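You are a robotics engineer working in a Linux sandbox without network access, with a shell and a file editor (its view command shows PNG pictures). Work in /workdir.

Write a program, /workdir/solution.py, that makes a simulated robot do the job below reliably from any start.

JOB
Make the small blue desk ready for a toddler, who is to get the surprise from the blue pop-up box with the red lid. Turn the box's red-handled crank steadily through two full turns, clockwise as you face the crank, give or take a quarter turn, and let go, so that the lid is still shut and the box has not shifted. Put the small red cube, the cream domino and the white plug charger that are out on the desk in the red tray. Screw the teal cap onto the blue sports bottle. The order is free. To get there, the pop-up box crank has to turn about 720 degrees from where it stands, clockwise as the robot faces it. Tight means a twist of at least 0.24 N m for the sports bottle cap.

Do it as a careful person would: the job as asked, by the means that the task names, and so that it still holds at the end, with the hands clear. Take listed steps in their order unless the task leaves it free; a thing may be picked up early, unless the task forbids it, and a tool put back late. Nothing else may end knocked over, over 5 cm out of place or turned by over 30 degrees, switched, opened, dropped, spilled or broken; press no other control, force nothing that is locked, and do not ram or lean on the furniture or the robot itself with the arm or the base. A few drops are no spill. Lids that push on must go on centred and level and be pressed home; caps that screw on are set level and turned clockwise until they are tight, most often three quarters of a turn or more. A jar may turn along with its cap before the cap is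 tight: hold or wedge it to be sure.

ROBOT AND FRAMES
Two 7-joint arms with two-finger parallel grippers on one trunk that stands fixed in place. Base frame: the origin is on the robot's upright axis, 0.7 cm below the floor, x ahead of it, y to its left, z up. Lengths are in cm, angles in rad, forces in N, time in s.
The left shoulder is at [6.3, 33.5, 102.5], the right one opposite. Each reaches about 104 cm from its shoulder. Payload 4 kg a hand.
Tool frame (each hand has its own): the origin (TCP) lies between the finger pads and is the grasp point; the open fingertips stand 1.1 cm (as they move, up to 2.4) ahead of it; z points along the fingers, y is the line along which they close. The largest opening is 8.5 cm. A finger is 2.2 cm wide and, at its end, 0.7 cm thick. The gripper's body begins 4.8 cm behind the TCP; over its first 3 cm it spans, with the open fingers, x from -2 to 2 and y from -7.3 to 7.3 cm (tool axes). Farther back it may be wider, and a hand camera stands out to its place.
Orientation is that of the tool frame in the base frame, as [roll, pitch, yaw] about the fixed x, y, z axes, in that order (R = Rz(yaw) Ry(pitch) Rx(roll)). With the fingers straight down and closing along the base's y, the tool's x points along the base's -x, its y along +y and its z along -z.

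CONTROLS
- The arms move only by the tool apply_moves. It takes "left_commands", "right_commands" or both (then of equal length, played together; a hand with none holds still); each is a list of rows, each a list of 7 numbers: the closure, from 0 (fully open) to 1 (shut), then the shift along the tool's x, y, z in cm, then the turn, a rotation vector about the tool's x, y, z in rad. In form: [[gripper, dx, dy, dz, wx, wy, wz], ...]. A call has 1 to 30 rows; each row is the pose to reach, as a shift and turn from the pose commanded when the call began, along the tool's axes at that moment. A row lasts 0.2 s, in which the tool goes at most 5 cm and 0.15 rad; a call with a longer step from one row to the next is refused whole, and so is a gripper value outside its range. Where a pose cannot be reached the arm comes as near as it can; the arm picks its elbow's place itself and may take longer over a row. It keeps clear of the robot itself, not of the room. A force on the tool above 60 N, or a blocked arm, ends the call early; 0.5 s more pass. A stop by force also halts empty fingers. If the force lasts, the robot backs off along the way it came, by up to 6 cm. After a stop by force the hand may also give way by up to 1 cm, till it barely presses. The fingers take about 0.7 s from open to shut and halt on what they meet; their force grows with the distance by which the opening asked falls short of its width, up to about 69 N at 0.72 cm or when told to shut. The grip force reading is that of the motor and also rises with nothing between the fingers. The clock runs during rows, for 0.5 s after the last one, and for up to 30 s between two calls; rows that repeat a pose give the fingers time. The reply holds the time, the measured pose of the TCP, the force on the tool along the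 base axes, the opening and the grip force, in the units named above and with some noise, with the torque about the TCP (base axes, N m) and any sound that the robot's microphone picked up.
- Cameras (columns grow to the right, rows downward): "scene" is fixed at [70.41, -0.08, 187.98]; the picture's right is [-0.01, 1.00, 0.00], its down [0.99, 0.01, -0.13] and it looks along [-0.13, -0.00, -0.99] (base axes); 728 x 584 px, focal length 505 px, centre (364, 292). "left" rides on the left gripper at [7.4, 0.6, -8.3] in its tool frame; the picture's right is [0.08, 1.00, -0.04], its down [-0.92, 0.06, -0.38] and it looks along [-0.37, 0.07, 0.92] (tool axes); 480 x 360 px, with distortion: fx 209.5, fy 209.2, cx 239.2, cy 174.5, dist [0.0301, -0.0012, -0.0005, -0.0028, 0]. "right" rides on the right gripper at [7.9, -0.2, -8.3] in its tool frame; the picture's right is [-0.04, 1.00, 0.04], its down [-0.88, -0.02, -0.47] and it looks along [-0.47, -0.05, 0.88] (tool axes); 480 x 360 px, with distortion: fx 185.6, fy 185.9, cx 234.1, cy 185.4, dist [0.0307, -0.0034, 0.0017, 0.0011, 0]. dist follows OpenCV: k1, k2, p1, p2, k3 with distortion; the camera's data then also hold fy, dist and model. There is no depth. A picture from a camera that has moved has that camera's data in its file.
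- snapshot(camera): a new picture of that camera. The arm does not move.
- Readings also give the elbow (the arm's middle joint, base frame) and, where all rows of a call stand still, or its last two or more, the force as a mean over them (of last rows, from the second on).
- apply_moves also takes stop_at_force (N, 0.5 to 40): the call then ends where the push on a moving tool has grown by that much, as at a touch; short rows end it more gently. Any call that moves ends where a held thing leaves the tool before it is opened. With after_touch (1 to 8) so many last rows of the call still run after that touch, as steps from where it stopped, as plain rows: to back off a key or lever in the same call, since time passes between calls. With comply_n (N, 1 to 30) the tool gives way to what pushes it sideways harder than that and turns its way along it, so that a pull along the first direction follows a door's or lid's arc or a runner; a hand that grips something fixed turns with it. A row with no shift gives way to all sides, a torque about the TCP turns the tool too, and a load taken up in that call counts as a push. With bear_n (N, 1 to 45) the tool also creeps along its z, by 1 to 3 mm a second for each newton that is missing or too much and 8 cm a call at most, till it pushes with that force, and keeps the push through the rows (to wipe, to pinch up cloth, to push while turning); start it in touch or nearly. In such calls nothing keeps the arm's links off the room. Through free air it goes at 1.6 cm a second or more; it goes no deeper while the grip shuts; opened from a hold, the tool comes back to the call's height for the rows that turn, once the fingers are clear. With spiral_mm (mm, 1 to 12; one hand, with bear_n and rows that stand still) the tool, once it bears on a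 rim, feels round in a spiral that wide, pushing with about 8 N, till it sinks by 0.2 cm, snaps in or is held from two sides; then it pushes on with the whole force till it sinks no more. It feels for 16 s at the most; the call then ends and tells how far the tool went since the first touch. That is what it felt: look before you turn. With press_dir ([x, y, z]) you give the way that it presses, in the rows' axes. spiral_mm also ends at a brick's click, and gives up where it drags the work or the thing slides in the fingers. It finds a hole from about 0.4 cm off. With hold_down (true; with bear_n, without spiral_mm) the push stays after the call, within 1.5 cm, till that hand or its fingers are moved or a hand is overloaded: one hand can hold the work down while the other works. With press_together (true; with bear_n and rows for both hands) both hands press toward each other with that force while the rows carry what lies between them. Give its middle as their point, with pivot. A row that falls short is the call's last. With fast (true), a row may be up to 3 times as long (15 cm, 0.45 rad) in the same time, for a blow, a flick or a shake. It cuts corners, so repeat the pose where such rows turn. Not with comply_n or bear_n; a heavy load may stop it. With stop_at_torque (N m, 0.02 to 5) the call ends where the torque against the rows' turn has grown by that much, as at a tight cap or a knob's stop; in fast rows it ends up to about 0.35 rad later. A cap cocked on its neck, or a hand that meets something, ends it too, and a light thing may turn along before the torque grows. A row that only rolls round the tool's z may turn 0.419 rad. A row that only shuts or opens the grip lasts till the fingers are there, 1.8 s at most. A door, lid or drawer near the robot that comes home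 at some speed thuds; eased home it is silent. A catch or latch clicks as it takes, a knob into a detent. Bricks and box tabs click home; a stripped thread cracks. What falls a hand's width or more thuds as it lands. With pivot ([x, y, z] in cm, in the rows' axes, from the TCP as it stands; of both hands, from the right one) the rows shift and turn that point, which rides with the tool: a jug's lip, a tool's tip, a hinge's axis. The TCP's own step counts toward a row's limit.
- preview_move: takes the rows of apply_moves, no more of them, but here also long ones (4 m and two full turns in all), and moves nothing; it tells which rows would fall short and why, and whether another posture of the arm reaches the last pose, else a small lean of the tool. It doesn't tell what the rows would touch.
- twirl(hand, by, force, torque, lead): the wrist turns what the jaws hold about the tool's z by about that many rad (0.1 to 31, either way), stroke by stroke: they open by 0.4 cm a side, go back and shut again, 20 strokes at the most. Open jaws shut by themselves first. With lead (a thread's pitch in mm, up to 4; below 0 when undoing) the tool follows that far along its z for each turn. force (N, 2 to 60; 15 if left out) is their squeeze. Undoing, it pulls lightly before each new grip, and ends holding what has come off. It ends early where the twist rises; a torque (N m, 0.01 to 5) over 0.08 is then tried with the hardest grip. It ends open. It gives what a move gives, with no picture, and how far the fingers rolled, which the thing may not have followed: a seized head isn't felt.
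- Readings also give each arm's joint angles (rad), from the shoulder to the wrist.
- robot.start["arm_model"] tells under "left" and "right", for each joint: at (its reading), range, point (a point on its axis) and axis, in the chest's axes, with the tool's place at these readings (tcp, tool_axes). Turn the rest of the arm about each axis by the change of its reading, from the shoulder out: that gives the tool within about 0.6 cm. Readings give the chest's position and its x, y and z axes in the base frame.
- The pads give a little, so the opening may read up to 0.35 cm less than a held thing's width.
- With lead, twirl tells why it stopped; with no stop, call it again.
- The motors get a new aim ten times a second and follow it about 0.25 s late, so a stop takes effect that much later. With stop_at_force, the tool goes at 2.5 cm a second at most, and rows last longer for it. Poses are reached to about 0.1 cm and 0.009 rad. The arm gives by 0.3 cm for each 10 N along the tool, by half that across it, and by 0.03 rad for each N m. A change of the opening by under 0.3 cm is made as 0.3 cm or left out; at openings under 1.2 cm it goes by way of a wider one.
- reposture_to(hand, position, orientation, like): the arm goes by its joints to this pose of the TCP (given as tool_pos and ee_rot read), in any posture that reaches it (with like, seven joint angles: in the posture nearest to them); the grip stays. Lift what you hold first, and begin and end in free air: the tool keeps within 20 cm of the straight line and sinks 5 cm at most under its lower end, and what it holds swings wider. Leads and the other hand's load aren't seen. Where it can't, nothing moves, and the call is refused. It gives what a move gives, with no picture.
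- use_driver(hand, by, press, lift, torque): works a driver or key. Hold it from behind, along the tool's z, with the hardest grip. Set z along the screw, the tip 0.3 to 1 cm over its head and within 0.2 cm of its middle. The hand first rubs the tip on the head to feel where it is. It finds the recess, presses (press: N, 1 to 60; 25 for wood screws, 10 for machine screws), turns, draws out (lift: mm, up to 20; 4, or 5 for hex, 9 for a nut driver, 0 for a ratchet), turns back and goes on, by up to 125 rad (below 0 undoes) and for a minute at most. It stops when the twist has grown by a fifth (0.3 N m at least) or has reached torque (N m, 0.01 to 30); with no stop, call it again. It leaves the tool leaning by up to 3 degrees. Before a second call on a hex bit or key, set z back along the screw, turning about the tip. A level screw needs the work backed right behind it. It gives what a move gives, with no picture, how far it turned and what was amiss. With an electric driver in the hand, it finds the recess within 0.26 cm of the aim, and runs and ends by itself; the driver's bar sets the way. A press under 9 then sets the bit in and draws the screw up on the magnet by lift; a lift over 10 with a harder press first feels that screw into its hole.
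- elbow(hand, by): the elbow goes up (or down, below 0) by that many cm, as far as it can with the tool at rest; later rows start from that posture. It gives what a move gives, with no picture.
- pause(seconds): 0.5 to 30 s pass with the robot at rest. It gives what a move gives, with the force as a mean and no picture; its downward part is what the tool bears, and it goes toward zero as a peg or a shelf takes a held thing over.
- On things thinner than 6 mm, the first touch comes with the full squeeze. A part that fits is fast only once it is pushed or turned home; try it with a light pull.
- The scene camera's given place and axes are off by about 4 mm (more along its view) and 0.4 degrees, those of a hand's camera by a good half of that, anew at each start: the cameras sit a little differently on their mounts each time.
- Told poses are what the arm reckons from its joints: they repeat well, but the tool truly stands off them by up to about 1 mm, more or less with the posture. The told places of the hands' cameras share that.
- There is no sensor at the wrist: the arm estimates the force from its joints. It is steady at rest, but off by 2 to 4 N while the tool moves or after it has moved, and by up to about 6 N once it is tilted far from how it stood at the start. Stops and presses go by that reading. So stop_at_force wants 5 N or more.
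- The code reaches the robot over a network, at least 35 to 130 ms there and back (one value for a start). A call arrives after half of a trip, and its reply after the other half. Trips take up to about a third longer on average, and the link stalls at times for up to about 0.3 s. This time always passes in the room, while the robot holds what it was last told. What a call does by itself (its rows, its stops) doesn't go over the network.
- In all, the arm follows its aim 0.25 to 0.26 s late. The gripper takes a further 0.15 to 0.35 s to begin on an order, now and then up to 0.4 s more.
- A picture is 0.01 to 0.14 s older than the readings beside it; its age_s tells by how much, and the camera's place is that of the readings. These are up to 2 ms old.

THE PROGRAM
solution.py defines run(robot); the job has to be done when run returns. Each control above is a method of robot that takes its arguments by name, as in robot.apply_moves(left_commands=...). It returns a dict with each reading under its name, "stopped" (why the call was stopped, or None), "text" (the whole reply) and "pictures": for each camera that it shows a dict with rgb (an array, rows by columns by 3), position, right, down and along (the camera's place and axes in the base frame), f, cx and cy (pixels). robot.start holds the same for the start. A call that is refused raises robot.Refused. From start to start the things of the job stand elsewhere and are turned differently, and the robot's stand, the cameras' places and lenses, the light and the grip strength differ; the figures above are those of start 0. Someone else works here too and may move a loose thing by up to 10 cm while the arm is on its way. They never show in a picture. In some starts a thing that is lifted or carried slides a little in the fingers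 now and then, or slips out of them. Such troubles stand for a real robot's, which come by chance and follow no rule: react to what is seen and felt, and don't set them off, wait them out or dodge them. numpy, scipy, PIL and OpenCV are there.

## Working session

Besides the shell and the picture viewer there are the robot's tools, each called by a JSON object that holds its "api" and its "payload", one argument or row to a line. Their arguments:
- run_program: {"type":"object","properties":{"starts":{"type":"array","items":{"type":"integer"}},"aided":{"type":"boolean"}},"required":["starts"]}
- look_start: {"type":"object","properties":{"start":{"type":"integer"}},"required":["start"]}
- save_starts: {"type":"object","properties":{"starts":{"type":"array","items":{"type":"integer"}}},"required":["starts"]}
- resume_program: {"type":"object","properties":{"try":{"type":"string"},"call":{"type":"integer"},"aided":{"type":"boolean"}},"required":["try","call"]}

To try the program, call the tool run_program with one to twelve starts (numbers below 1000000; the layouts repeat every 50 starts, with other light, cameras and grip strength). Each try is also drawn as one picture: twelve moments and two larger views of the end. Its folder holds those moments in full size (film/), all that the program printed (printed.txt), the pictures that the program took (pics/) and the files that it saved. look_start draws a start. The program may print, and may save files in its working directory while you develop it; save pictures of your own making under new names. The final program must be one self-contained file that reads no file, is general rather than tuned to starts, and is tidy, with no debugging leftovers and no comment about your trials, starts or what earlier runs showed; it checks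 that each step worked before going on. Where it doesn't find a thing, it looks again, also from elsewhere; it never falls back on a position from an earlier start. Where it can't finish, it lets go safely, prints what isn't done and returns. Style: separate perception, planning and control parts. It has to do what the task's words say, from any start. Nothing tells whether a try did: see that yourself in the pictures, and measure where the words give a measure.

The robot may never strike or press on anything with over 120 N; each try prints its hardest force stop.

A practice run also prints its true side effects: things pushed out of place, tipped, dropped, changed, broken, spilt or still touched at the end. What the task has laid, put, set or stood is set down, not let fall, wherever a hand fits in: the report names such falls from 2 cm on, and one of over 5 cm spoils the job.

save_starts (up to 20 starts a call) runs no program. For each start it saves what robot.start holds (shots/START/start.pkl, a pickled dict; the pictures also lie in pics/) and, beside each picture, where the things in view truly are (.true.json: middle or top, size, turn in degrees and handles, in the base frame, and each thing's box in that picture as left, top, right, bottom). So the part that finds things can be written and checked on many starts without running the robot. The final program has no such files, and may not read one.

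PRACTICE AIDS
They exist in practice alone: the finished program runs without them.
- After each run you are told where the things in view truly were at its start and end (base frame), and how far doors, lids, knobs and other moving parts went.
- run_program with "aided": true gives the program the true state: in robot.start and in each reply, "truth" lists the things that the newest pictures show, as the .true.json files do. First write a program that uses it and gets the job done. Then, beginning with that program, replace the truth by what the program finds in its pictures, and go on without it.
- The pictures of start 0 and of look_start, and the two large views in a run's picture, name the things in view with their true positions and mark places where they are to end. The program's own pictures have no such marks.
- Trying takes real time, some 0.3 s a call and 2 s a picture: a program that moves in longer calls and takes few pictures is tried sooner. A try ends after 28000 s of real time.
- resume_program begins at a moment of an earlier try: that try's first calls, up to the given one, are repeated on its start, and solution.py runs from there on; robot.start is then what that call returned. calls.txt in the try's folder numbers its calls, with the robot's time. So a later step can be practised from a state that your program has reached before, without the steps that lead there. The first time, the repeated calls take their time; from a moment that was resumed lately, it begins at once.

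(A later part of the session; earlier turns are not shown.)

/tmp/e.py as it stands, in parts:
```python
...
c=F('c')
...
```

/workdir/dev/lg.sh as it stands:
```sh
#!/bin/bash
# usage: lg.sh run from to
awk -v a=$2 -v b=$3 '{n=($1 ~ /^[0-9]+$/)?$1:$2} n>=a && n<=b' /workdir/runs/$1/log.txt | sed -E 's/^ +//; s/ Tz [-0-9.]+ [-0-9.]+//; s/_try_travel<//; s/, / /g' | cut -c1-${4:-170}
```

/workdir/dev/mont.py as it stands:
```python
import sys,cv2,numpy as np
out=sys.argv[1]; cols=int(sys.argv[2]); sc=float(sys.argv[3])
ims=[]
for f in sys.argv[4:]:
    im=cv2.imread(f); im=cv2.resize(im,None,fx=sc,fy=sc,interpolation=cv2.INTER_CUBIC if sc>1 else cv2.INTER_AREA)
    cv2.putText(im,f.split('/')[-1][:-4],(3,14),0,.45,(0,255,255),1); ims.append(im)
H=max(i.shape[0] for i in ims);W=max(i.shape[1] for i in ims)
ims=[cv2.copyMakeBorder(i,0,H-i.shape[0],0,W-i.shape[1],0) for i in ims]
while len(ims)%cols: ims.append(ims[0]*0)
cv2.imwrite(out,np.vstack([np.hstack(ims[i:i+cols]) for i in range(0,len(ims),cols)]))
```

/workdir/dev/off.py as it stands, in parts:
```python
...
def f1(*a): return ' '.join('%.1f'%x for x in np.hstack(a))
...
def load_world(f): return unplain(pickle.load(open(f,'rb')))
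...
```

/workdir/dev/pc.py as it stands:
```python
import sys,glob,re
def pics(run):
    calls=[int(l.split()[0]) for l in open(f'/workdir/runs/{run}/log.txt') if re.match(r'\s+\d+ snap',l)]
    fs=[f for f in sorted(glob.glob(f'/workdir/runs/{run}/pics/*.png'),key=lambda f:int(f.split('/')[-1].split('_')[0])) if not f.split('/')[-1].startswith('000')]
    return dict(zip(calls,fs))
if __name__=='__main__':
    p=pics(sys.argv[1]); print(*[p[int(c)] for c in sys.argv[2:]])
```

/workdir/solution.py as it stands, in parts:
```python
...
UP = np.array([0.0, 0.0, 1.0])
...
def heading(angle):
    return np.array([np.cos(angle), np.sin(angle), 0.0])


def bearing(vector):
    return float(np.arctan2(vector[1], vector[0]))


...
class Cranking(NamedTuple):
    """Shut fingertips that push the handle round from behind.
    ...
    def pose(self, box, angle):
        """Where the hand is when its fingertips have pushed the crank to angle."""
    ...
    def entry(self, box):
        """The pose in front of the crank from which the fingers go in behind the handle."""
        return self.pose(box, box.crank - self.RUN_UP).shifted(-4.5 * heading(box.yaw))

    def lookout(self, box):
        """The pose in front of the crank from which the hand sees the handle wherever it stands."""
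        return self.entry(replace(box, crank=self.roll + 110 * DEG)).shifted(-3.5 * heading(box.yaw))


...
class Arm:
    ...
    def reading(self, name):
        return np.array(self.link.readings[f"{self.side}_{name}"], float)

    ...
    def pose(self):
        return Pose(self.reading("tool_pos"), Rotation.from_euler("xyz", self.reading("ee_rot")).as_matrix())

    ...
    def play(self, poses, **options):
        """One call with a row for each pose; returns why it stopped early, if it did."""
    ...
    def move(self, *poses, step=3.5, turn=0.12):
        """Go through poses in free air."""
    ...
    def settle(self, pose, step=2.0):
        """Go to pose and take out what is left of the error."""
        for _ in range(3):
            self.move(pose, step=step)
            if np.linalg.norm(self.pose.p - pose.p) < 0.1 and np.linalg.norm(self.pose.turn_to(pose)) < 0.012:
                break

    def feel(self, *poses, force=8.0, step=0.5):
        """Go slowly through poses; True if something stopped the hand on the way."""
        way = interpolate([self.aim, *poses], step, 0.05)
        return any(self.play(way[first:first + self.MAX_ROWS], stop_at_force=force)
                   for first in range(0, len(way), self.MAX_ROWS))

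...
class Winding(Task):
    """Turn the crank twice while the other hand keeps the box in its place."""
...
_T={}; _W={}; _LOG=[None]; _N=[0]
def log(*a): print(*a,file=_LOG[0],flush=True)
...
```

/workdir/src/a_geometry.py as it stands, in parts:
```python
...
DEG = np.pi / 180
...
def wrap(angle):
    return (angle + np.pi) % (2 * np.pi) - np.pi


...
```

View /workdir/v/m1.png

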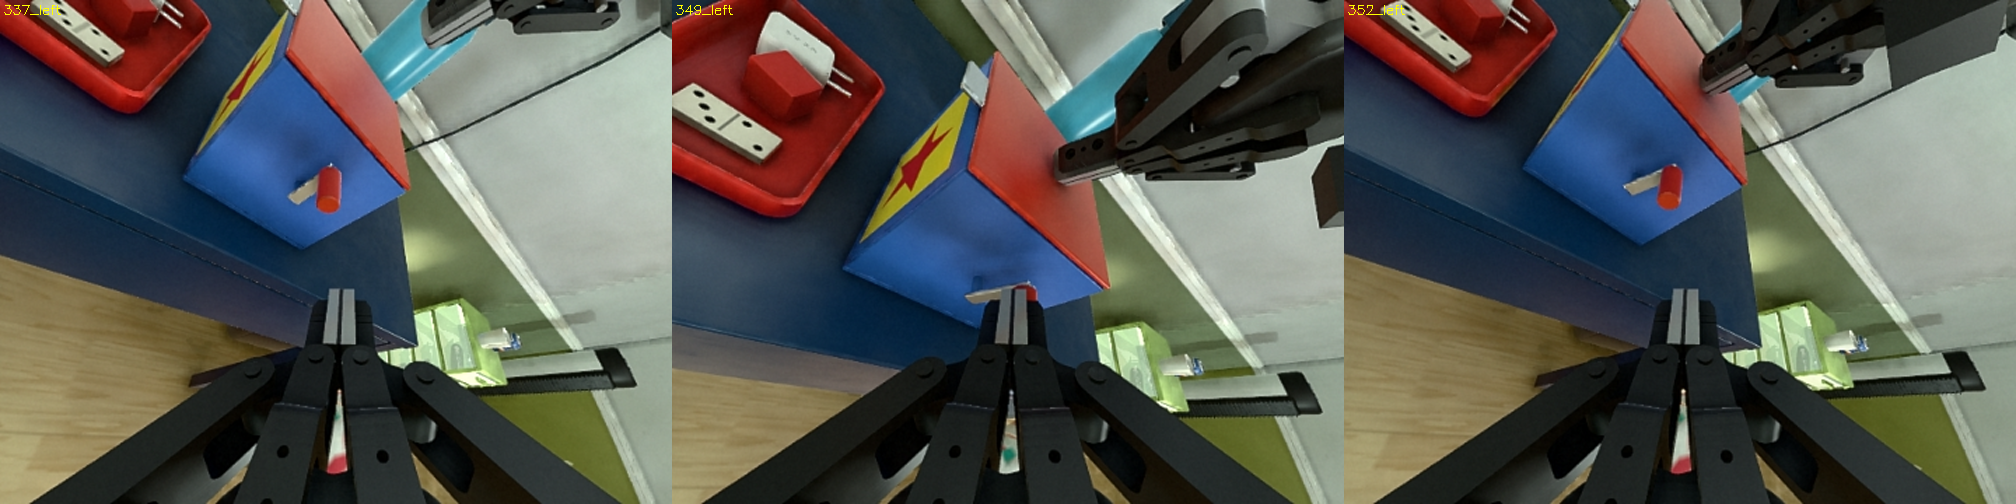

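```bash
cd /workdir && grep -E '^@' runs/034_start33/log.txt | head -20; cat dev/wrap.py; python3 - <<'E'
import json
for n in ('005','289','325'):
    t=json.load(open(f'/workdir/runs/034_start33/truth{n}.json'))
    print(str(t)[:300])
E
```

```text
# ---- development wrapper ----
import json as _json, pickle as _pickle, time as _time, traceback as _tb, sys as _sys
np.set_printoptions(precision=2,suppress=True,linewidth=200)
_T={}; _W={}; _LOG=[None]; _N=[0]
def log(*a): print(*a,file=_LOG[0],flush=True)
@@OFF@@
def _state(n):
    t=_T.get(n)
    if not t: return '-'
    return f"{t['centre']} y{t.get('yaw')} t{t.get('tilt')} z{t.get('foot_top_z',[0])[0]}" if 'now' not in t else f"{t['centre']} now {t['now']}"
class _Spy:
    def __init__(s,r):
        s.r=r; s.Refused=r.Refused; s.start=r.start
        if len(s.start.get('pictures',{}))<3 or 'left_tool_pos' not in s.start:
            s.start=dict(r.pause(seconds=.5)); s.start['pictures']={c:r.snapshot(camera=c)['pictures'][c] for c in ('scene','left','right')}
        s.note(s.start)
    def note(s,rep):
        for t in rep.get('truth') or []:
            n=t['name']+('_top' if 'top' in t else ''); _T[n]=t; o=_W.setdefault(n,t)
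            if 'centre' not in t: continue
            held=any(rep.get(h+'_grasp_force',0)>20 and rep[h+'_gripper_width']>.5 and apart(rep[h+'_tool_pos'],t['centre'])<3.5 for h in SIDES)
            if np.linalg.norm(np.subtract(o['centre'],t['centre']))>.19:
                if not held and not n.endswith('_top') and 'crank' not in n: log('@',_N[0],n,'moved',np.subtract(t['centre'],o['centre']),'tilt',t.get('tilt'))
                _W[n]=t
    def __getattr__(s,n):
        def f(**k):
            who='<'.join(x.name for x in _tb.extract_stack()[::-1][1:7] if x.name not in('act','play','g','<genexpr>','picture','work_through','attempt'))[:44]
            _N[0]+=1
            try: rep=getattr(s.r,n)(**k)
            except s.Refused as e: log('   ',_N[0],n,'REFUSED',e); raise
            s.note(rep)
            if n=='preview_move':
                if 'fall short' in rep['text']: log('   ',_N[0],'preview',rep['text'][:200])
            elif n=='snapshot': log('   ',_N[0],'snap',k['camera'],who)
            else:
                h=k.get('hand') or ('left' if 'left_commands' in k else 'right')
                log('   ',_N[0],h[0].upper(),who,'t',rep['clock'],rep[h+'_tool_pos'],'F',rep[h+'_wrist_force'],'Tz',rep['right_ft_torque'][2],rep['left_ft_torque'][2],'w',rep[h+'_gripper_width'],rep[h+'_grasp_force'],('J '+f1(rep[h+'_joint angles'])+' E %d'%rep[h+'_elbow'][2]) if 'travel' in who or 'repos' in who or 'elbow' in who else '',('STOP '+rep['stopped'][8:70].replace('the force on the tool changed','F')) if rep['stopped'] else '',*['SOUND %s'%rep[x] for x in rep if ('sound' in x or 'hear' in x or 'micro' in x) and rep[x]])
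            if n!='preview_move' and 'short' in rep['text']: log('   ',_N[0],'SHORT',[l for l in rep['text'].split('\n') if 'short' in l][0][:180])
            return rep
        return f
def _hook(cls,name,after):
    f=getattr(cls,name)
    def g(self,*a,**k):
        t=_time.process_time()
        try: r=f(self,*a,**k)
        except Setback as e: log('!!',_N[0],name,e); raise
        try:
            m=after(self,r,*a)
            if m is not None: log('#',_N[0],name,'%.1fs'%(_time.process_time()-t),m)
        except Exception as e: log('#',_N[0],name,'(no truth)')
        return r
    setattr(cls,name,g)
def _err(s,*keys): return '|'.join(x for x in errors(s.station.world,_T).split('|') if x[:3] in keys)
def _lr(s,r,*a):
    _pickle.dump(_plain(s.world),open('world%03d.pkl'%_N[0],'wb')); _json.dump(_T,open('truth%03d.json'%_N[0],'w'))
    return errors(s.world,_T) if _T else f'{list(s.world.items)} tray {s.world.tray is not None} bottle {s.world.bottle is not None} cap {s.world.cap is not None} capped {s.world.is_capped} missing {set(s.world.missing) or 0}'
def _plain(x):
    import dataclasses
    if dataclasses.is_dataclass(x): return ('@',type(x).__name__,{f.name:_plain(getattr(x,f.name)) for f in dataclasses.fields(x)})
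    if isinstance(x,dict): return {k:_plain(v) for k,v in x.items()}
    if isinstance(x,list): return [_plain(v) for v in x]
    return x
def _tl(p): return 'az %d tilt %d'%(p.azimuth/DEG,np.arccos(min(1,-p.axes[2,2]))/DEG)
_hook(Station,'look_round',_lr)
_hook(Station,'look_from_elsewhere',lambda s,r:'missing %s '%set(s.world.missing)+' '.join(k[:3]+' '+f1(v.body.foot) for k,v in s.world.items.items()))
_hs=has_slid
def has_slid(b,a,solid):
    inside=b.silhouette(solid.grown(-0.25).corners())&(b.clear>0)
    d=[ndimage.gaussian_laplace(np.log(v.rgb[...,1]+10),2.5)[inside] for v in (b,a)]
    _pickle.dump((b.rgb.astype(np.float16),a.rgb.astype(np.float16),inside),open('slid%03d.pkl'%_N[0],'wb'))
    log('#',_N[0],'corr %.2f'%np.corrcoef(*d)[0,1],_state('sports bottle')); return _hs(b,a,solid)
_hook(Stowing,'_follow',lambda s,r,*a:_err(s,s.name[:3]))
_hook(Stowing,'_touch_desk',lambda s,r,*a:_err(s,'lev'))
_hook(Stowing,'_find_tray',lambda s,r,*a:f1((r.outer.foot-_T['domino tray']['centre'])[:2]))
_hook(Stowing,'_pick',lambda s,r,*a:f'{s.name} {r.side} {_tl(r.pose)} w {r.width} of {r.opening:.1f}')
_hook(Stowing,'_set_down',lambda s,r,*a:_err(s,s.name[:3])+' '+_state(NAMES[s.name]))
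_cb=lambda s,r,*a:'cap '+_state('sports bottle cap')+' bot '+_state('sports bottle')
_rrb=reach_round_bottle
def reach_round_bottle(station,arm,*a):
    _rrb(station,arm,*a); log('#',_N[0],'reach_round',_tl(a[0]),len(a),_err(Task(station),'bot') if _T else '')
_hook(BottleMoving,'carry_to',_cb)
_hook(Winding,'_count',lambda s,r,*a:'%d true %s'%(s.turned/DEG,_T.get('pop-up box crank',{}).get('now')) if _sys._getframe(2).f_code.co_name=='_turn' else None)
_hook(Capping,'_pick_cap',lambda s,r,*a:_err(s,'cap')+' '+_tl(a[0].pose))
_hook(Capping,'_aim_cap',lambda s,r,*a:_err(s,'bot')+' true '+str(a[0].pose.to_tool(tcap(_T['sports bottle cap']).foot))+' miss '+str(r.to_base(a[0].pose.to_tool(tcap(_T['sports bottle cap']).foot))-at_height(_T['sports bottle']['centre'],_T['sports bottle']['foot_top_z'][1]+1))+' tilt %s'%_T['sports bottle cap']['tilt'])
_hook(Capping,'_engage',lambda s,r,*a:str(r)+' '+_cb(s,r))
_hook(Capping,'_stroke',lambda s,r,*a:'%d %s '%(r[0]/DEG,r[1])+('rel %d '%((_T['sports bottle cap']['yaw']-_T['sports bottle']['yaw'])%360)+_cb(s,r) if _T else ''))
_hook(Winding,'_measure_box',lambda s,r,*a:'turned %d '%(s.turned/DEG)+(_err(s,'hdl')+' crank %s lid '%_T['pop-up box crank']['now']+_state('pop-up box lid') if _T else f1(s.station.world.box.lid_top)))
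for _c in (Stowing,Capping,BottleMoving,Winding): _hook(_c,'attempt',lambda s,r:str(s))
_wt=work_through
def work_through(station,tasks,**k):
    log('offsets',station.camera_offsets); _pickle.dump(station.camera_offsets,open('offsets.pkl','wb'))
    _wt(station,[t for t,c in zip(tasks,'dhuccw') if c in ONLY],**k)
_run=run
def run(robot):
    _LOG[0]=open('log.txt','w')
    try: _run(_Spy(robot))
    except Exception: log(_tb.format_exc()); raise
{}
{}
{}
```

```bash
cd /workdir && cat > /tmp/q.py <<'E'
exec(open('/workdir/dev/off.py').read())
import glob
for r in sorted(glob.glob('/workdir/runs/0[23][0-9]_*')):
    fs=sorted(glob.glob(r+'/world*.pkl'))
    if len(fs)<6 or int(r.split('/')[-1][:3])<27: continue
    try: a,b,c=[load_world(f).box for f in (fs[0],fs[-2],fs[-1])]
    except Exception as e: continue
    print(r.split('/')[-1], 'pre', f1((b.lid_top-a.lid_top)[:2],(b.yaw-a.yaw)/DEG),' crank', f1((c.lid_top-b.lid_top)[:2],(c.yaw-b.yaw)/DEG, wrap(c.crank-a.crank)/DEG))
E
python3 /tmp/q.py
```

```text
027_start102 pre 0.0 -0.0 -0.0  crank 0.0 0.0 -0.1 7.6
027_start103 pre -0.0 0.1 -0.0  crank 0.0 0.0 -0.1 15.1
027_start106 pre 0.0 -0.0 -0.0  crank 0.1 -0.0 0.2 3.6
027_start108 pre -0.0 0.0 -0.1  crank -0.0 -0.0 -1.5 4.5
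027_start113 pre -0.0 -0.0 -0.0  crank 0.1 0.0 -0.0 -1.1
027_start114 pre 0.1 0.0 -0.4  crank -0.0 0.0 0.0 4.1
027_start115 pre 0.3 0.0 -0.1  crank 0.2 -0.0 0.1 3.2
028_start110 pre -0.0 0.0 -0.0  crank 0.1 -0.1 -0.3 3.4
028_start111 pre -0.0 0.0 0.1  crank 0.0 -0.0 -0.0 -1.1
028_start112 pre -0.0 0.0 0.0  crank 0.1 0.1 -0.3 23.0
028_start114 pre 0.0 -0.0 0.0  crank 0.1 0.0 -0.3 2.6
028_start115 pre 0.0 -0.1 0.0  crank 0.4 0.0 0.0 1.6
028_start117 pre 0.0 0.0 0.0  crank 0.1 0.1 -0.0 6.9
028_start118 pre 0.0 0.0 0.1  crank -0.1 0.0 0.2 -5.6
028_start150 pre 0.1 -0.1 0.0  crank 0.0 0.0 -0.0 -2.8
028_start166 pre -0.0 0.0 -0.1  crank 0.1 0.0 -0.0 -3.3
029_start118 pre -0.0 0.0 -0.0  crank 0.0 0.0 0.1 0.8
029_start151 pre 0.0 0.0 0.1  crank 0.2 -0.0 0.0 8.9
029_start20 pre -0.0 -0.1 0.0  crank 0.1 0.1 -0.4 2.0
029_start21 pre 0.0 -0.0 0.0  crank 0.1 0.1 -0.1 1.3
029_start22 pre 0.1 -0.1 -9.3  crank 0.0 -0.0 -4.5 13.5
029_start23 pre 0.0 0.1 0.0  crank -0.0 0.0 -0.1 5.7
029_start24 pre 0.1 0.0 -0.2  crank 0.0 -0.1 0.2 3.3
029_start25 pre 0.1 0.0 -0.4  crank -0.0 0.0 0.0 9.9
029_start26 pre -0.0 -0.0 0.1  crank 0.1 0.1 -0.2 -1.7
029_start27 pre -0.0 -0.0 0.0  crank 0.2 0.1 -0.3 1.1
031_start28 pre -0.1 0.0 0.0  crank 0.1 -0.0 -0.0 0.8
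031_start29 pre 0.0 0.0 -0.0  crank 0.1 0.1 -0.1 13.5
031_start30 pre 0.1 0.1 -0.5  crank 0.0 0.0 -0.1 10.6
031_start31 pre 0.0 0.0 -0.0  crank 0.0 0.0 -0.0 -3.2
031_start32 pre -0.0 0.0 0.0  crank 0.2 0.1 -0.4 8.2
031_start33 pre -0.0 0.0 -0.1  crank -0.0 0.0 0.0 0.5
031_start34 pre -0.0 0.0 -0.1  crank 0.2 0.1 -0.4 5.5
031_start35 pre -0.0 -0.0 0.0  crank 0.0 -0.0 -0.0 -0.0
031_start36 pre 0.0 -0.0 0.1  crank 0.1 0.1 -0.6 2.1
031_start37 pre -0.0 0.0 0.1  crank 0.1 0.0 -0.3 -1.0
034_start163 pre 0.0 0.0 -0.0  crank 0.1 0.0 -0.2 4.0
034_start165 pre -0.0 -0.0 0.1  crank 0.1 0.0 -0.0 -0.8
034_start168 pre 0.0 -0.0 -0.0  crank 0.0 0.0 0.0 -1.2
034_start30 pre 0.0 0.0 0.0  crank 0.1 -0.0 -0.3 -0.1
034_start31 pre 0.0 -0.0 0.0  crank 0.0 0.0 -0.0 3.4
034_start33 pre -0.0 0.0 -0.1  crank 0.0 -0.0 -2.6 15.3
034_start35 pre -0.0 0.0 0.0  crank 0.0 0.0 -0.0 -3.3
034_start82 pre -0.1 0.1 0.0  crank 0.1 0.0 -0.6 6.5
```

```bash
cd /workdir && cat runs/029_start22/printed.txt; cat > /tmp/q2.py <<'E'
exec(open('/workdir/dev/off.py').read())
import glob
for r in sys.argv[1:]:
  for f in sorted(glob.glob(f'/workdir/runs/{r}/world*.pkl')):
    w=load_world(f); print(f[-12:], round(w.box.crank/DEG,1), w.box.lid_top.round(2), round(w.box.yaw/DEG,1))
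E
python3 /tmp/q2.py 029_start22; grep -n -E "_measure_box|_count|attempt" runs/029_start22/log.txt; tail -60 runs/029_start22/log.txt | cut -c1-170
```

```text
Setback in screwing the cap onto the bottle: the bottle slid in the fingers.
The desk is ready.
world005.pkl 1.3 [ 60.53 -28.72  82.77] -3.5
world036.pkl 1.3 [ 60.56 -28.7   82.76] -3.4
world061.pkl 1.8 [ 60.54 -28.69  82.76] -3.4
world086.pkl 1.7 [ 60.53 -28.72  82.73] -3.5
world113.pkl 1.2 [ 60.57 -28.69  82.73] -3.4
world273.pkl 1.5 [ 60.56 -28.69  82.72] -3.4
world310.pkl 1.6 [ 60.54 -28.71  82.74] -3.5
world381.pkl 124.7 [ 60.67 -28.79  82.74] -12.8
world413.pkl 14.8 [ 60.68 -28.8   82.71] -17.3
36:# 29 attempt 2.4s putting the domino in the tray
64:# 54 attempt 3.0s putting the charger in the tray
92:# 79 attempt 4.8s putting the cube in the tray
126:!! 107 attempt the bottle slid in the fingers
297:# 267 attempt 4.5s screwing the cap onto the bottle
347:# 307 attempt 0.7s putting the bottle back
361:# 321 _measure_box 0.1s turned 1 60.1 -28.9 82.5
368:# 327 _count 0.0s 234 true None
374:# 332 _measure_box 0.1s turned 481 60.3 -28.8 82.5
382:# 339 _measure_box 0.1s turned 487 60.3 -28.7 82.5
390:# 346 _measure_box 0.1s turned 488 60.4 -28.7 82.5
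398:# 353 _measure_box 0.1s turned 489 60.4 -28.6 82.5
406:# 360 _measure_box 0.1s turned 494 60.4 -28.6 82.4
414:# 367 _measure_box 0.1s turned 496 60.5 -28.5 82.4
417:# 369 attempt 1.7s turning the crank twice (it has turned 497 degrees)
437:# 391 _measure_box 0.1s turned 484 60.3 -29.0 82.5
447:# 400 _measure_box 0.1s turned 717 60.3 -28.9 82.5
450:# 402 attempt 0.8s turning the crank twice (it has turned 718 degrees)
    356 L move<_turn t 615.0 [49.46, -25.2, 81.29] F [2.0, -3.2, 3.2] Tz -0.19 0.24 w 0.0 73.7  
    357 snap left view<_turn
    358 L move<_turn t 617.4 [45.27, -22.91, 80.09] F [1.7, -2.6, 2.4] Tz -0.18 0.08 w 0.0 74.1  
    359 L move<_turn t 618.4 [41.41, -26.82, 81.5] F [0.3, -2.6, 2.9] Tz -0.19 0.28 w 0.0 74.7  
    360 snap left view
# 360 _measure_box 0.1s turned 494 60.4 -28.6 82.4
    361 L move<settle<_turn t 619.8 [44.76, -31.0, 77.08] F [1.7, -3.0, 2.4] Tz -0.18 0.49 w 0.0 74.5  
    362 L feel<_turn t 622.2 [49.23, -31.28, 77.13] F [2.1, -1.3, 1.8] Tz -0.19 0.14 w 0.0 74.2  
    363 L move<_turn t 628.5 [49.63, -25.18, 81.27] F [3.4, -1.3, 2.5] Tz -0.18 -0.16 w 0.0 74.4  
    364 snap left view<_turn
    365 L move<_turn t 631.0 [45.3, -22.8, 80.04] F [2.2, -0.4, 2.7] Tz -0.19 -0.2 w 0.0 74.0  
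    366 L move<_turn t 632.0 [41.5, -26.8, 81.48] F [1.4, -0.4, 2.4] Tz -0.2 -0.17 w 0.0 74.6  
    367 snap left view
# 367 _measure_box 0.1s turned 496 60.5 -28.5 82.4
    368 R pressing_down<__exit__ t 633.1 [60.2, -28.85, 85.87] F [-0.8, 2.2, 1.2] Tz -0.14 -0.15 w 0.0 73.8  
    369 R move t 634.6 [60.19, -28.81, 90.83] F [-0.3, 3.7, 1.6] Tz -0.12 -0.16 w 0.0 74.9  
# 369 attempt 1.7s turning the crank twice (it has turned 497 degrees)
    371 L move<_try_travel<rest<stand_back t 639.3 [62.02, 8.12, 119.53] F [1.8, -1.3, 3.6] Tz -0.11 0.06 w 0.0 74.5 J -0.7 0.4 -1.3 1.8 1.0 0.1 -1.7 E 142 
    372 L raise_elbow<_try_travel<rest<stand_back t 641.2 [61.99, 8.12, 119.48] F [2.7, -2.2, 4.1] Tz -0.11 0.04 w 0.0 74.0 J -0.7 0.3 -1.2 1.8 0.6 0.1 -1.3 E 142 
    373 L _try_reposture<reposture<rest<stand_back t 646.6 [38.03, 12.77, 117.02] F [1.9, -2.9, 3.4] Tz -0.04 0.12 w 0.0 74.2 J 0.5 -0.4 0.0 2.1 -0.3 0.5 0.3 E 140 
    374 L open_to<rest<stand_back t 648.1 [38.01, 12.8, 117.01] F [1.9, -2.1, 2.9] Tz -0.06 0.1 w 8.48 0.0  
    376 R move<_try_travel<rest<stand_back t 650.4 [44.96, -21.78, 111.53] F [0.4, 2.7, -0.3] Tz -0.15 0.12 w 0.0 74.3 J 0.3 0.2 -0.0 1.4 0.0 1.5 -0.2 E 143 
    377 R _try_reposture<reposture<rest<stand_back t 656.5 [38.01, -47.15, 117.01] F [-0.1, 3.3, 3.7] Tz -0.41 -0.09 w 0.0 74.3 J -1.2 -0.2 0.0 2.0 -0.9 1.3 1.7 E 143 
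    378 R open_to<rest<stand_back t 658.2 [38.02, -47.15, 117.0] F [0.0, 3.1, 3.9] Tz -0.39 -0.09 w 8.53 0.1  
    379 snap scene view<look_round<stand_back
    380 snap left view<look_round<stand_back
    381 snap right view<look_round<stand_back
# 381 look_round 5.1s ['charger', 'cube', 'domino'] tray True bottle True cap True capped True missing 0
    382 L open_to t 666.2 [38.02, 12.8, 117.02] F [3.5, -2.0, 1.8] Tz -0.41 -0.09 w 0.0 75.1  
    383 R open_to t 668.4 [38.02, -47.15, 117.0] F [-0.2, 3.1, 3.9] Tz -0.39 -0.08 w 0.0 57.5  
    384 R _try_reposture<reposture<travel t 674.5 [45.02, -21.86, 111.5] F [-1.9, 2.6, 0.6] Tz -0.13 0.06 w 0.0 57.4 J 0.3 0.2 -0.0 1.4 0.0 1.5 -0.2 E 143 
    386 R move<_try_travel<travel t 676.7 [60.71, -28.91, 90.2] F [-0.4, 2.5, 2.1] Tz 0.01 0.01 w 0.0 57.2 J 0.1 0.7 0.0 1.3 -0.0 1.1 0.0 E 134 
    387 L _try_reposture<reposture<travel t 682.6 [55.03, 8.06, 111.48] F [2.2, -0.9, 2.5] Tz 0.05 0.06 w 0.0 74.8 J 0.3 0.1 0.1 2.3 0.7 -0.6 -1.4 E 144 
    389 L move<_try_travel<travel t 686.1 [41.83, -24.21, 81.58] F [1.3, -1.4, 4.1] Tz 0.04 0.1 w 0.0 74.4 J 1.3 1.1 0.0 1.9 -0.7 -1.1 -0.9 E 122 
    390 snap left view
    391 snap right view
# 391 _measure_box 0.1s turned 484 60.3 -29.0 82.5
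    392 R feel t 689.5 [60.4, -28.9, 84.98] F [-1.5, 2.9, 1.0] Tz -0.06 0.09 w 0.0 83.8  STOP in row 13 (right hand): F by as mu
    393 R pressing_down<__enter__ t 691.6 [60.54, -28.89, 84.95] F [-3.9, 2.4, 17.6] Tz -0.06 0.09 w 0.0 83.8  
    394 L move<settle<_turn t 693.0 [44.34, -28.53, 78.17] F [3.5, -2.6, 3.4] Tz -0.06 0.09 w 0.0 75.3  
    395 L feel<_turn t 695.5 [48.7, -29.58, 78.04] F [1.9, -2.0, 3.4] Tz -0.05 0.24 w 0.0 75.1  
    396 L move<_turn t 702.1 [49.92, -24.1, 81.17] F [3.2, -0.9, 3.7] Tz -0.11 -0.02 w 0.0 74.3  
    397 snap left view<_turn
    398 L move<_turn t 704.6 [45.99, -21.16, 79.99] F [2.7, -0.9, 4.3] Tz -0.11 -0.14 w 0.0 73.7  
    399 L move<_turn t 705.5 [41.74, -24.47, 81.36] F [2.5, -1.6, 3.5] Tz -0.12 -0.02 w 0.0 74.2  
    400 snap left view
# 400 _measure_box 0.1s turned 717 60.3 -28.9 82.5
    401 R pressing_down<__exit__ t 706.6 [60.38, -28.86, 85.79] F [-1.7, 3.6, -0.6] Tz -0.02 0.07 w 0.0 56.8  
    402 R move t 708.2 [60.34, -28.95, 90.83] F [0.9, 3.4, -0.5] Tz -0.09 0.06 w 0.0 57.2  
# 402 attempt 0.8s turning the crank twice (it has turned 718 degrees)
    404 L move<_try_travel<rest<stand_back t 712.4 [54.8, 7.97, 111.53] F [1.5, -2.0, 1.8] Tz -0.09 0.11 w 0.0 74.5 J 0.3 0.1 0.1 2.3 0.7 -0.6 -1.4 E 144 
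    405 L _try_reposture<reposture<rest<stand_back t 719.0 [37.95, 12.82, 117.0] F [2.7, -1.5, 2.1] Tz -0.07 -0.17 w 0.0 74.4 J 0.5 -0.4 0.0 2.2 -0.3 0.5 0.4 E 140 
    406 L open_to<rest<stand_back t 720.5 [38.01, 12.82, 117.02] F [2.4, -0.6, 1.5] Tz -0.07 -0.12 w 8.53 0.0  
    408 R move<_try_travel<rest<stand_back t 722.9 [45.09, -21.68, 111.47] F [0.4, 2.8, 1.0] Tz -0.11 -0.02 w 0.0 57.4 J 0.3 0.2 -0.0 1.4 0.0 1.5 -0.2 E 143 
    409 R _try_reposture<reposture<rest<stand_back t 729.1 [37.95, -47.18, 117.0] F [-0.1, 1.8, 2.6] Tz -0.14 -0.14 w 0.0 57.2 J -1.2 -0.2 0.0 2.0 -0.9 1.3 1.7 E 143 
    410 R open_to<rest<stand_back t 730.6 [37.95, -47.16, 117.01] F [-0.2, 1.8, 2.4] Tz -0.13 -0.15 w 8.53 0.0  
    411 snap scene view<look_round<stand_back
    412 snap left view<look_round<stand_back
    413 snap right view<look_round<stand_back
# 413 look_round 5.1s ['charger', 'cube', 'domino'] tray True bottle True cap True capped True missing 0
```

```bash
cd /workdir && dev/lg.sh 029_start22 311 346; python3 dev/mont.py v/m1.png 3 1.4 $(python3 dev/pc.py 029_start22 320 327 329 332 336 339)
```

```text
311 L open_to t 513.2 [37.99 12.76 117.02] F [1.2 -0.8 0.8] w 0.0 74.3  
312 R open_to t 514.7 [37.97 -47.2 116.98] F [-1.6 1.5 4.3] w 0.0 75.4  
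313 R _try_reposture<reposture<travel t 520.9 [45.03 -21.84 111.45] F [-0.3 2.2 -1.3] w 0.0 74.4 J 0.3 0.2 -0.0 1.4 0.0 1.5 -0.2 E 143 
315 R move<travel t 523.1 [60.56 -28.82 90.16] F [-0.8 2.7 1.9] w 0.0 74.6 J 0.1 0.7 0.0 1.3 -0.0 1.1 0.0 E 135 
316 L _try_reposture<reposture<travel t 527.4 [62.01 8.07 119.47] F [3.2 -0.8 2.3] w 0.0 74.5 J 0.3 0.1 0.1 1.9 -1.5 0.3 0.7 E 144 
318 L move<travel t 535.6 [41.47 -27.15 81.66] F [0.7 -2.2 3.3] w 0.0 74.6 J 0.9 1.1 -0.6 1.8 -0.7 -1.3 -0.4 E 120 
319 L raise_elbow<travel t 537.4 [41.47 -27.1 81.66] F [0.9 -1.2 2.8] w 0.0 75.3 J 1.2 1.0 -0.1 1.8 -0.8 -1.0 -0.7 E 123 
320 snap left view
321 snap right view
# 321 _measure_box 0.1s turned 1 60.1 -28.9 82.5
322 R feel t 540.8 [60.23 -28.77 84.99] F [-2.1 1.3 1.6] w 0.0 82.8  STOP in row 13 (right hand): F by as mu
323 R pressing_down<__enter__ t 543.0 [60.35 -28.77 84.95] F [-5.1 0.7 17.9] w 0.0 83.4  
324 L move<settle<_turn t 544.1 [44.87 -23.27 80.17] F [2.3 -2.3 3.6] w 0.0 74.9  
325 L feel<_turn t 546.7 [49.39 -23.67 80.16] F [2.8 -1.1 3.4] w 0.0 74.4  
326 L move<_turn t 553.3 [49.19 -25.64 72.66] F [-0.7 -2.4 0.3] w 0.0 74.1  
327 snap left view<_turn
# 327 _count 0.0s 234 true None
328 L move<_turn t 559.9 [48.98 -31.73 73.57] F [2.2 -2.3 2.9] w 0.0 74.2  
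329 snap left view<_turn
330 L move<_turn t 562.4 [44.34 -31.94 75.42] F [2.2 -1.1 2.3] w 0.0 74.0  
331 L move<_turn t 563.5 [41.15 -27.21 81.53] F [1.7 -0.8 2.1] w 0.0 74.3  
332 snap left view
# 332 _measure_box 0.1s turned 481 60.3 -28.8 82.5
333 L move<settle<_turn t 564.8 [44.56 -30.75 78.42] F [2.5 -1.1 3.1] w 0.0 74.0  
334 L feel<_turn t 567.1 [49.06 -30.93 78.43] F [2.4 -1.6 3.0] w 0.0 74.5  
335 L move<_turn t 573.7 [49.44 -25.35 81.29] F [2.2 -1.8 2.9] w 0.0 74.0  
336 snap left view<_turn
337 L move<_turn t 576.2 [45.03 -23.18 80.06] F [1.7 -1.4 2.3] w 0.0 74.2  
338 L move<_turn t 577.1 [41.25 -27.08 81.47] F [2.0 -2.8 2.2] w 0.0 74.6  
339 snap left view
# 339 _measure_box 0.1s turned 487 60.3 -28.7 82.5
340 L move<settle<_turn t 578.6 [44.66 -30.84 77.75] F [1.1 -0.7 2.4] w 0.0 74.6  
341 L feel<_turn t 581.0 [49.07 -31.24 77.87] F [2.6 -0.8 3.8] w 0.0 73.8  
342 L move<_turn t 587.5 [49.44 -25.46 81.28] F [1.5 -1.9 3.7] w 0.0 74.1  
343 snap left view<_turn
344 L move<_turn t 590.0 [45.16 -22.96 80.1] F [1.3 -0.9 1.8] w 0.0 74.2  
345 L move<_turn t 590.9 [41.35 -27.01 81.55] F [1.0 -1.0 3.7] w 0.0 74.2  
346 snap left view
# 346 _measure_box 0.1s turned 488 60.4 -28.7 82.5
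```

View /workdir/v/m1.png

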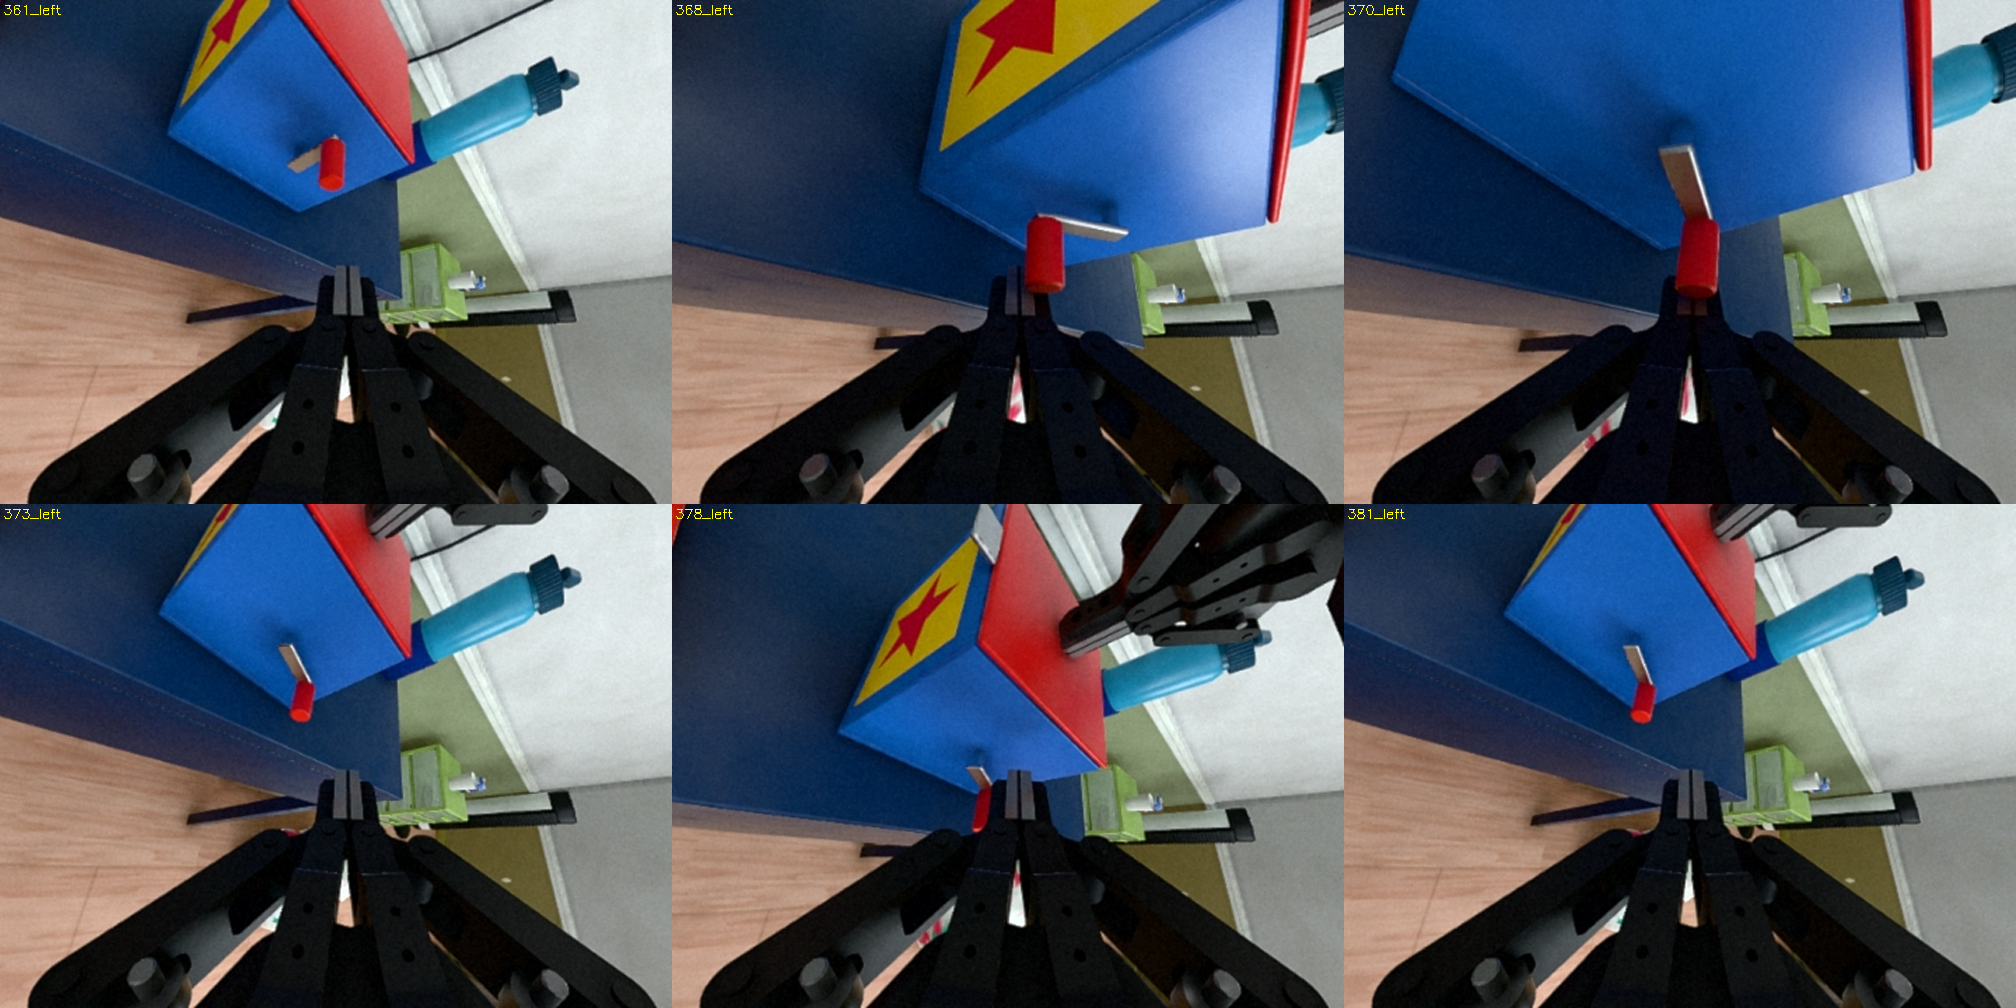

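```bash
cd /workdir && cat dev/build.py && cp -r src /tmp/src_034 && python3 dev/build.py w && cat > dev/exp_crank.py <<'E'

def _turn(self, arm, cranking):
    station, box = self.station, self.station.world.box
    at, goal = box.crank - Cranking.RUN_UP, box.crank + self.GOAL - self.turned
    C=_T['pop-up box crank']
    log('PLAN',cranking.side,cranking.slant/DEG,cranking.roll/DEG,'hdl err',box.handle-C['handles'][0],'yaw err',(box.yaw-bearing(C['axis']))/DEG,'edge',box.edge,C)
    arm.settle(cranking.entry(box))
    arm.feel(cranking.pose(box, at), force=6.0)
    f0=arm.reading('wrist_force')
    sh=heading(box.yaw); rt=np.cross(sh,UP)
    for a in np.arange(at,goal,15*DEG):
        arm.play([cranking.pose(box,a-7.5*DEG),cranking.pose(box,a)])
        C=_T['pop-up box crank']; f=arm.reading('wrist_force')-f0
        tang=rt*np.cos(a)-UP*np.sin(a); rad=rt*np.sin(a)+UP*np.cos(a)
        log('ROW own %4d'%(((a-cranking.roll)/DEG)%360),'cmd %4d'%(a/DEG),'true',C['now'],'yaw %.1f'%(bearing(C['axis'])/DEG),'F tan/rad/ax',f1(f@tang,f@rad,f@sh),'err',f1(arm.pose.p-arm.aim.p))
    self.turned=self.GOAL
    arm.move(cranking.pose(box, a - Cranking.RUN_UP), cranking.entry(replace(box,crank=a)), step=1.0)
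    arm.move(cranking.lookout(box))
Winding._turn=_turn
E
cat dev/exp_crank.py >> solution.py
```

```text
import sys,os
parts=[open('/workdir/src/'+f).read().strip() for f in sorted(os.listdir('/workdir/src')) if f.endswith('.py')]
s='\n\n\n'.join(parts)+'\n'
if len(sys.argv)>1:
    o=open('/workdir/dev/off.py').read()
    s+=open('/workdir/dev/wrap.py').read().replace('@@OFF@@',o[o.index('def tcap'):o.index('def draw')])+'ONLY=%r\n'%sys.argv[1]
    for f in sys.argv[2:]: s+=open(f).read()
open('/workdir/solution.py','w').write(s); compile(s,'solution.py','exec')
```

{"api": "run_program", "payload": {
  "starts": [22,33,112],
  "aided": true
}}

```text
start 22: the program ran to its end; ended at 577 s after 286 calls; force stops 0; side effects: none; picture: runs/035_start22/film.png
truly, at the start (base frame, cm): pop-up box crank middle [51.6, -28.5, 78.9], turned to 0.0 degrees (shut 0.0, open 360.0); cube block middle [68.3, -37.4, 70.9], turned 37.0 degrees; domino tray middle [61.0, -8.7, 70.6], turned 8.0 degrees; domino middle [71.1, 1.8, 69.9], turned -173.0 degrees; domino tray top [61.0, -8.7, 69.9], turned 8.0 degrees; plug charger middle [73.0, 6.1, 70.6], turned -6.0 degrees; sports bottle middle [72.6, -54.8, 81.5], turned 120.0 degrees; pop-up box lid middle [60.4, -28.8, 82.4], turned to 0.5 degrees (shut 0.0, open 115.0)
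truly, at the end (base frame, cm): pop-up box crank middle [52.6, -30.1, 75.7], turned to 463.2 degrees (shut 0.0, open 360.0); cube block middle [68.3, -37.4, 70.9], turned 37.0 degrees; domino tray middle [61.0, -8.7, 70.6], turned 8.0 degrees; domino middle [71.1, 1.8, 69.9], turned -173.0 degrees; domino tray top [61.0, -8.7, 69.9], turned 8.0 degrees; plug charger middle [73.0, 6.1, 70.6], turned -6.0 degrees; sports bottle middle [72.6, -54.8, 81.6], turned 120.0 degrees
truly, parts that move: pop-up box crank turns from 0 (shut) to 360 (open) degrees: 0 at the start, 0 to 463.2 on the way, 463.2 at the end; pop-up box lid turns from 0 (shut) to 115 (open) degrees: 0.5 at the start, 0 to 0.5 on the way, 0 at the end; small desk drawer slides from 0 (shut) to 291 (open) mm: 0 at the start, 0 to 0 on the way, 0 at the end; pop-up box frog slides from 0 (shut) to 97 (open) mm: 1.5 at the start, 1 to 1.5 on the way, 1 at the end
Not done: putting the domino in the tray; putting the charger in the tray; putting the cube in the tray; screwing the cap onto the bottle; turning the crank twice (it has turned 823 degrees).

start 33: the program ran to its end; ended at 131 s after 87 calls; force stops 0; side effects: none; picture: runs/035_start33/film.png
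truly, at the start (base frame, cm): pop-up box crank middle [53.0, -16.4, 75.2], turned to 0.0 degrees (shut 0.0, open 360.0); cube block middle [89.6, -11.5, 67.5], turned -21.0 degrees; domino tray middle [66.7, -3.4, 67.3], turned -8.0 degrees; domino middle [68.8, 16.1, 66.5], turned -31.0 degrees; domino tray top [66.7, -3.4, 66.5], turned -8.0 degrees; plug charger middle [57.7, 14.7, 67.2], turned -3.0 degrees; sports bottle middle [74.9, -24.7, 77.9], turned 115.0 degrees; pop-up box lid middle [61.4, -17.1, 78.7], turned to 0.5 degrees (shut 0.0, open 115.0); sports bottle cap middle [56.7, -35.8, 68.6], turned -96.0 degrees; pop-up box middle [61.4, -17.3, 72.3], turned 174.0 degrees
truly, at the end (base frame, cm): pop-up box crank middle [53.2, -16.4, 75.2], turned to 722.9 degrees (shut 0.0, open 360.0); cube block middle [89.6, -11.5, 67.5], turned -21.0 degrees; domino tray middle [66.7, -3.4, 67.3], turned -8.0 degrees; domino middle [68.8, 16.1, 66.5], turned -31.0 degrees; domino tray top [66.7, -3.4, 66.5], turned -8.0 degrees; plug charger middle [57.7, 14.7, 67.2], turned -3.0 degrees; sports bottle middle [74.9, -24.7, 77.9], turned 115.0 degrees
truly, parts that move: pop-up box crank turns from 0 (shut) to 360 (open) degrees: 0 at the start, 0 to 722.9 on the way, 722.9 at the end; pop-up box lid turns from 0 (shut) to 115 (open) degrees: 0.5 at the start, 0 to 0.5 on the way, 0 at the end; small desk drawer slides from 0 (shut) to 281 (open) mm: 0 at the start, 0 to 0 on the way, 0 at the end; pop-up box frog slides from 0 (shut) to 94 (open) mm: 1.5 at the start, 1 to 1.5 on the way, 1 at the end
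Not done: putting the domino in the tray; putting the charger in the tray; putting the cube in the tray; screwing the cap onto the bottle.

start 112: the program ran to its end; ended at 137 s after 87 calls; force stops 0; side effects: none; picture: runs/035_start112/film.png
truly, at the start (base frame, cm): pop-up box crank middle [49.8, 5.0, 75.7], turned to 0.0 degrees (shut 0.0, open 360.0); cube block middle [57.2, 17.3, 68.0], turned -54.0 degrees; domino tray middle [61.8, 27.3, 67.8], turned 168.0 degrees; domino middle [68.2, 37.6, 67.0], turned -9.0 degrees; domino tray top [61.8, 27.3, 67.0], turned 168.0 degrees; plug charger middle [60.9, 41.1, 67.7], turned 142.0 degrees; sports bottle middle [80.1, -15.5, 78.2], turned -167.0 degrees; pop-up box lid middle [58.3, 5.1, 79.1], turned to 0.5 degrees (shut 0.0, open 115.0); pop-up box middle [58.3, 4.9, 72.7], turned 180.0 degrees; sports bottle cap middle [55.4, -14.0, 69.0], turned -90.0 degrees
truly, at the end (base frame, cm): pop-up box crank middle [50.1, 5.1, 75.7], turned to 722.0 degrees (shut 0.0, open 360.0); cube block middle [57.2, 17.3, 68.0], turned -54.0 degrees; domino tray middle [61.8, 27.3, 67.8], turned 168.0 degrees; domino middle [68.2, 37.6, 67.0], turned -9.0 degrees; domino tray top [61.8, 27.3, 67.0], turned 168.0 degrees; plug charger middle [60.9, 41.1, 67.7], turned 142.0 degrees; sports bottle middle [80.1, -15.5, 78.2], turned -167.0 degrees
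truly, parts that move: pop-up box crank turns from 0 (shut) to 360 (open) degrees: 0 at the start, 0 to 722 on the way, 722 at the end; pop-up box lid turns from 0 (shut) to 115 (open) degrees: 0.5 at the start, 0 to 0.5 on the way, 0 at the end; small desk drawer slides from 0 (shut) to 281 (open) mm: 0 at the start, 0 to 0 on the way, 0 at the end; pop-up box frog slides from 0 (shut) to 94 (open) mm: 1.5 at the start, 1 to 1.5 on the way, 1 at the end
Not done: putting the domino in the tray; putting the charger in the tray; putting the cube in the tray; screwing the cap onto the bottle.
```

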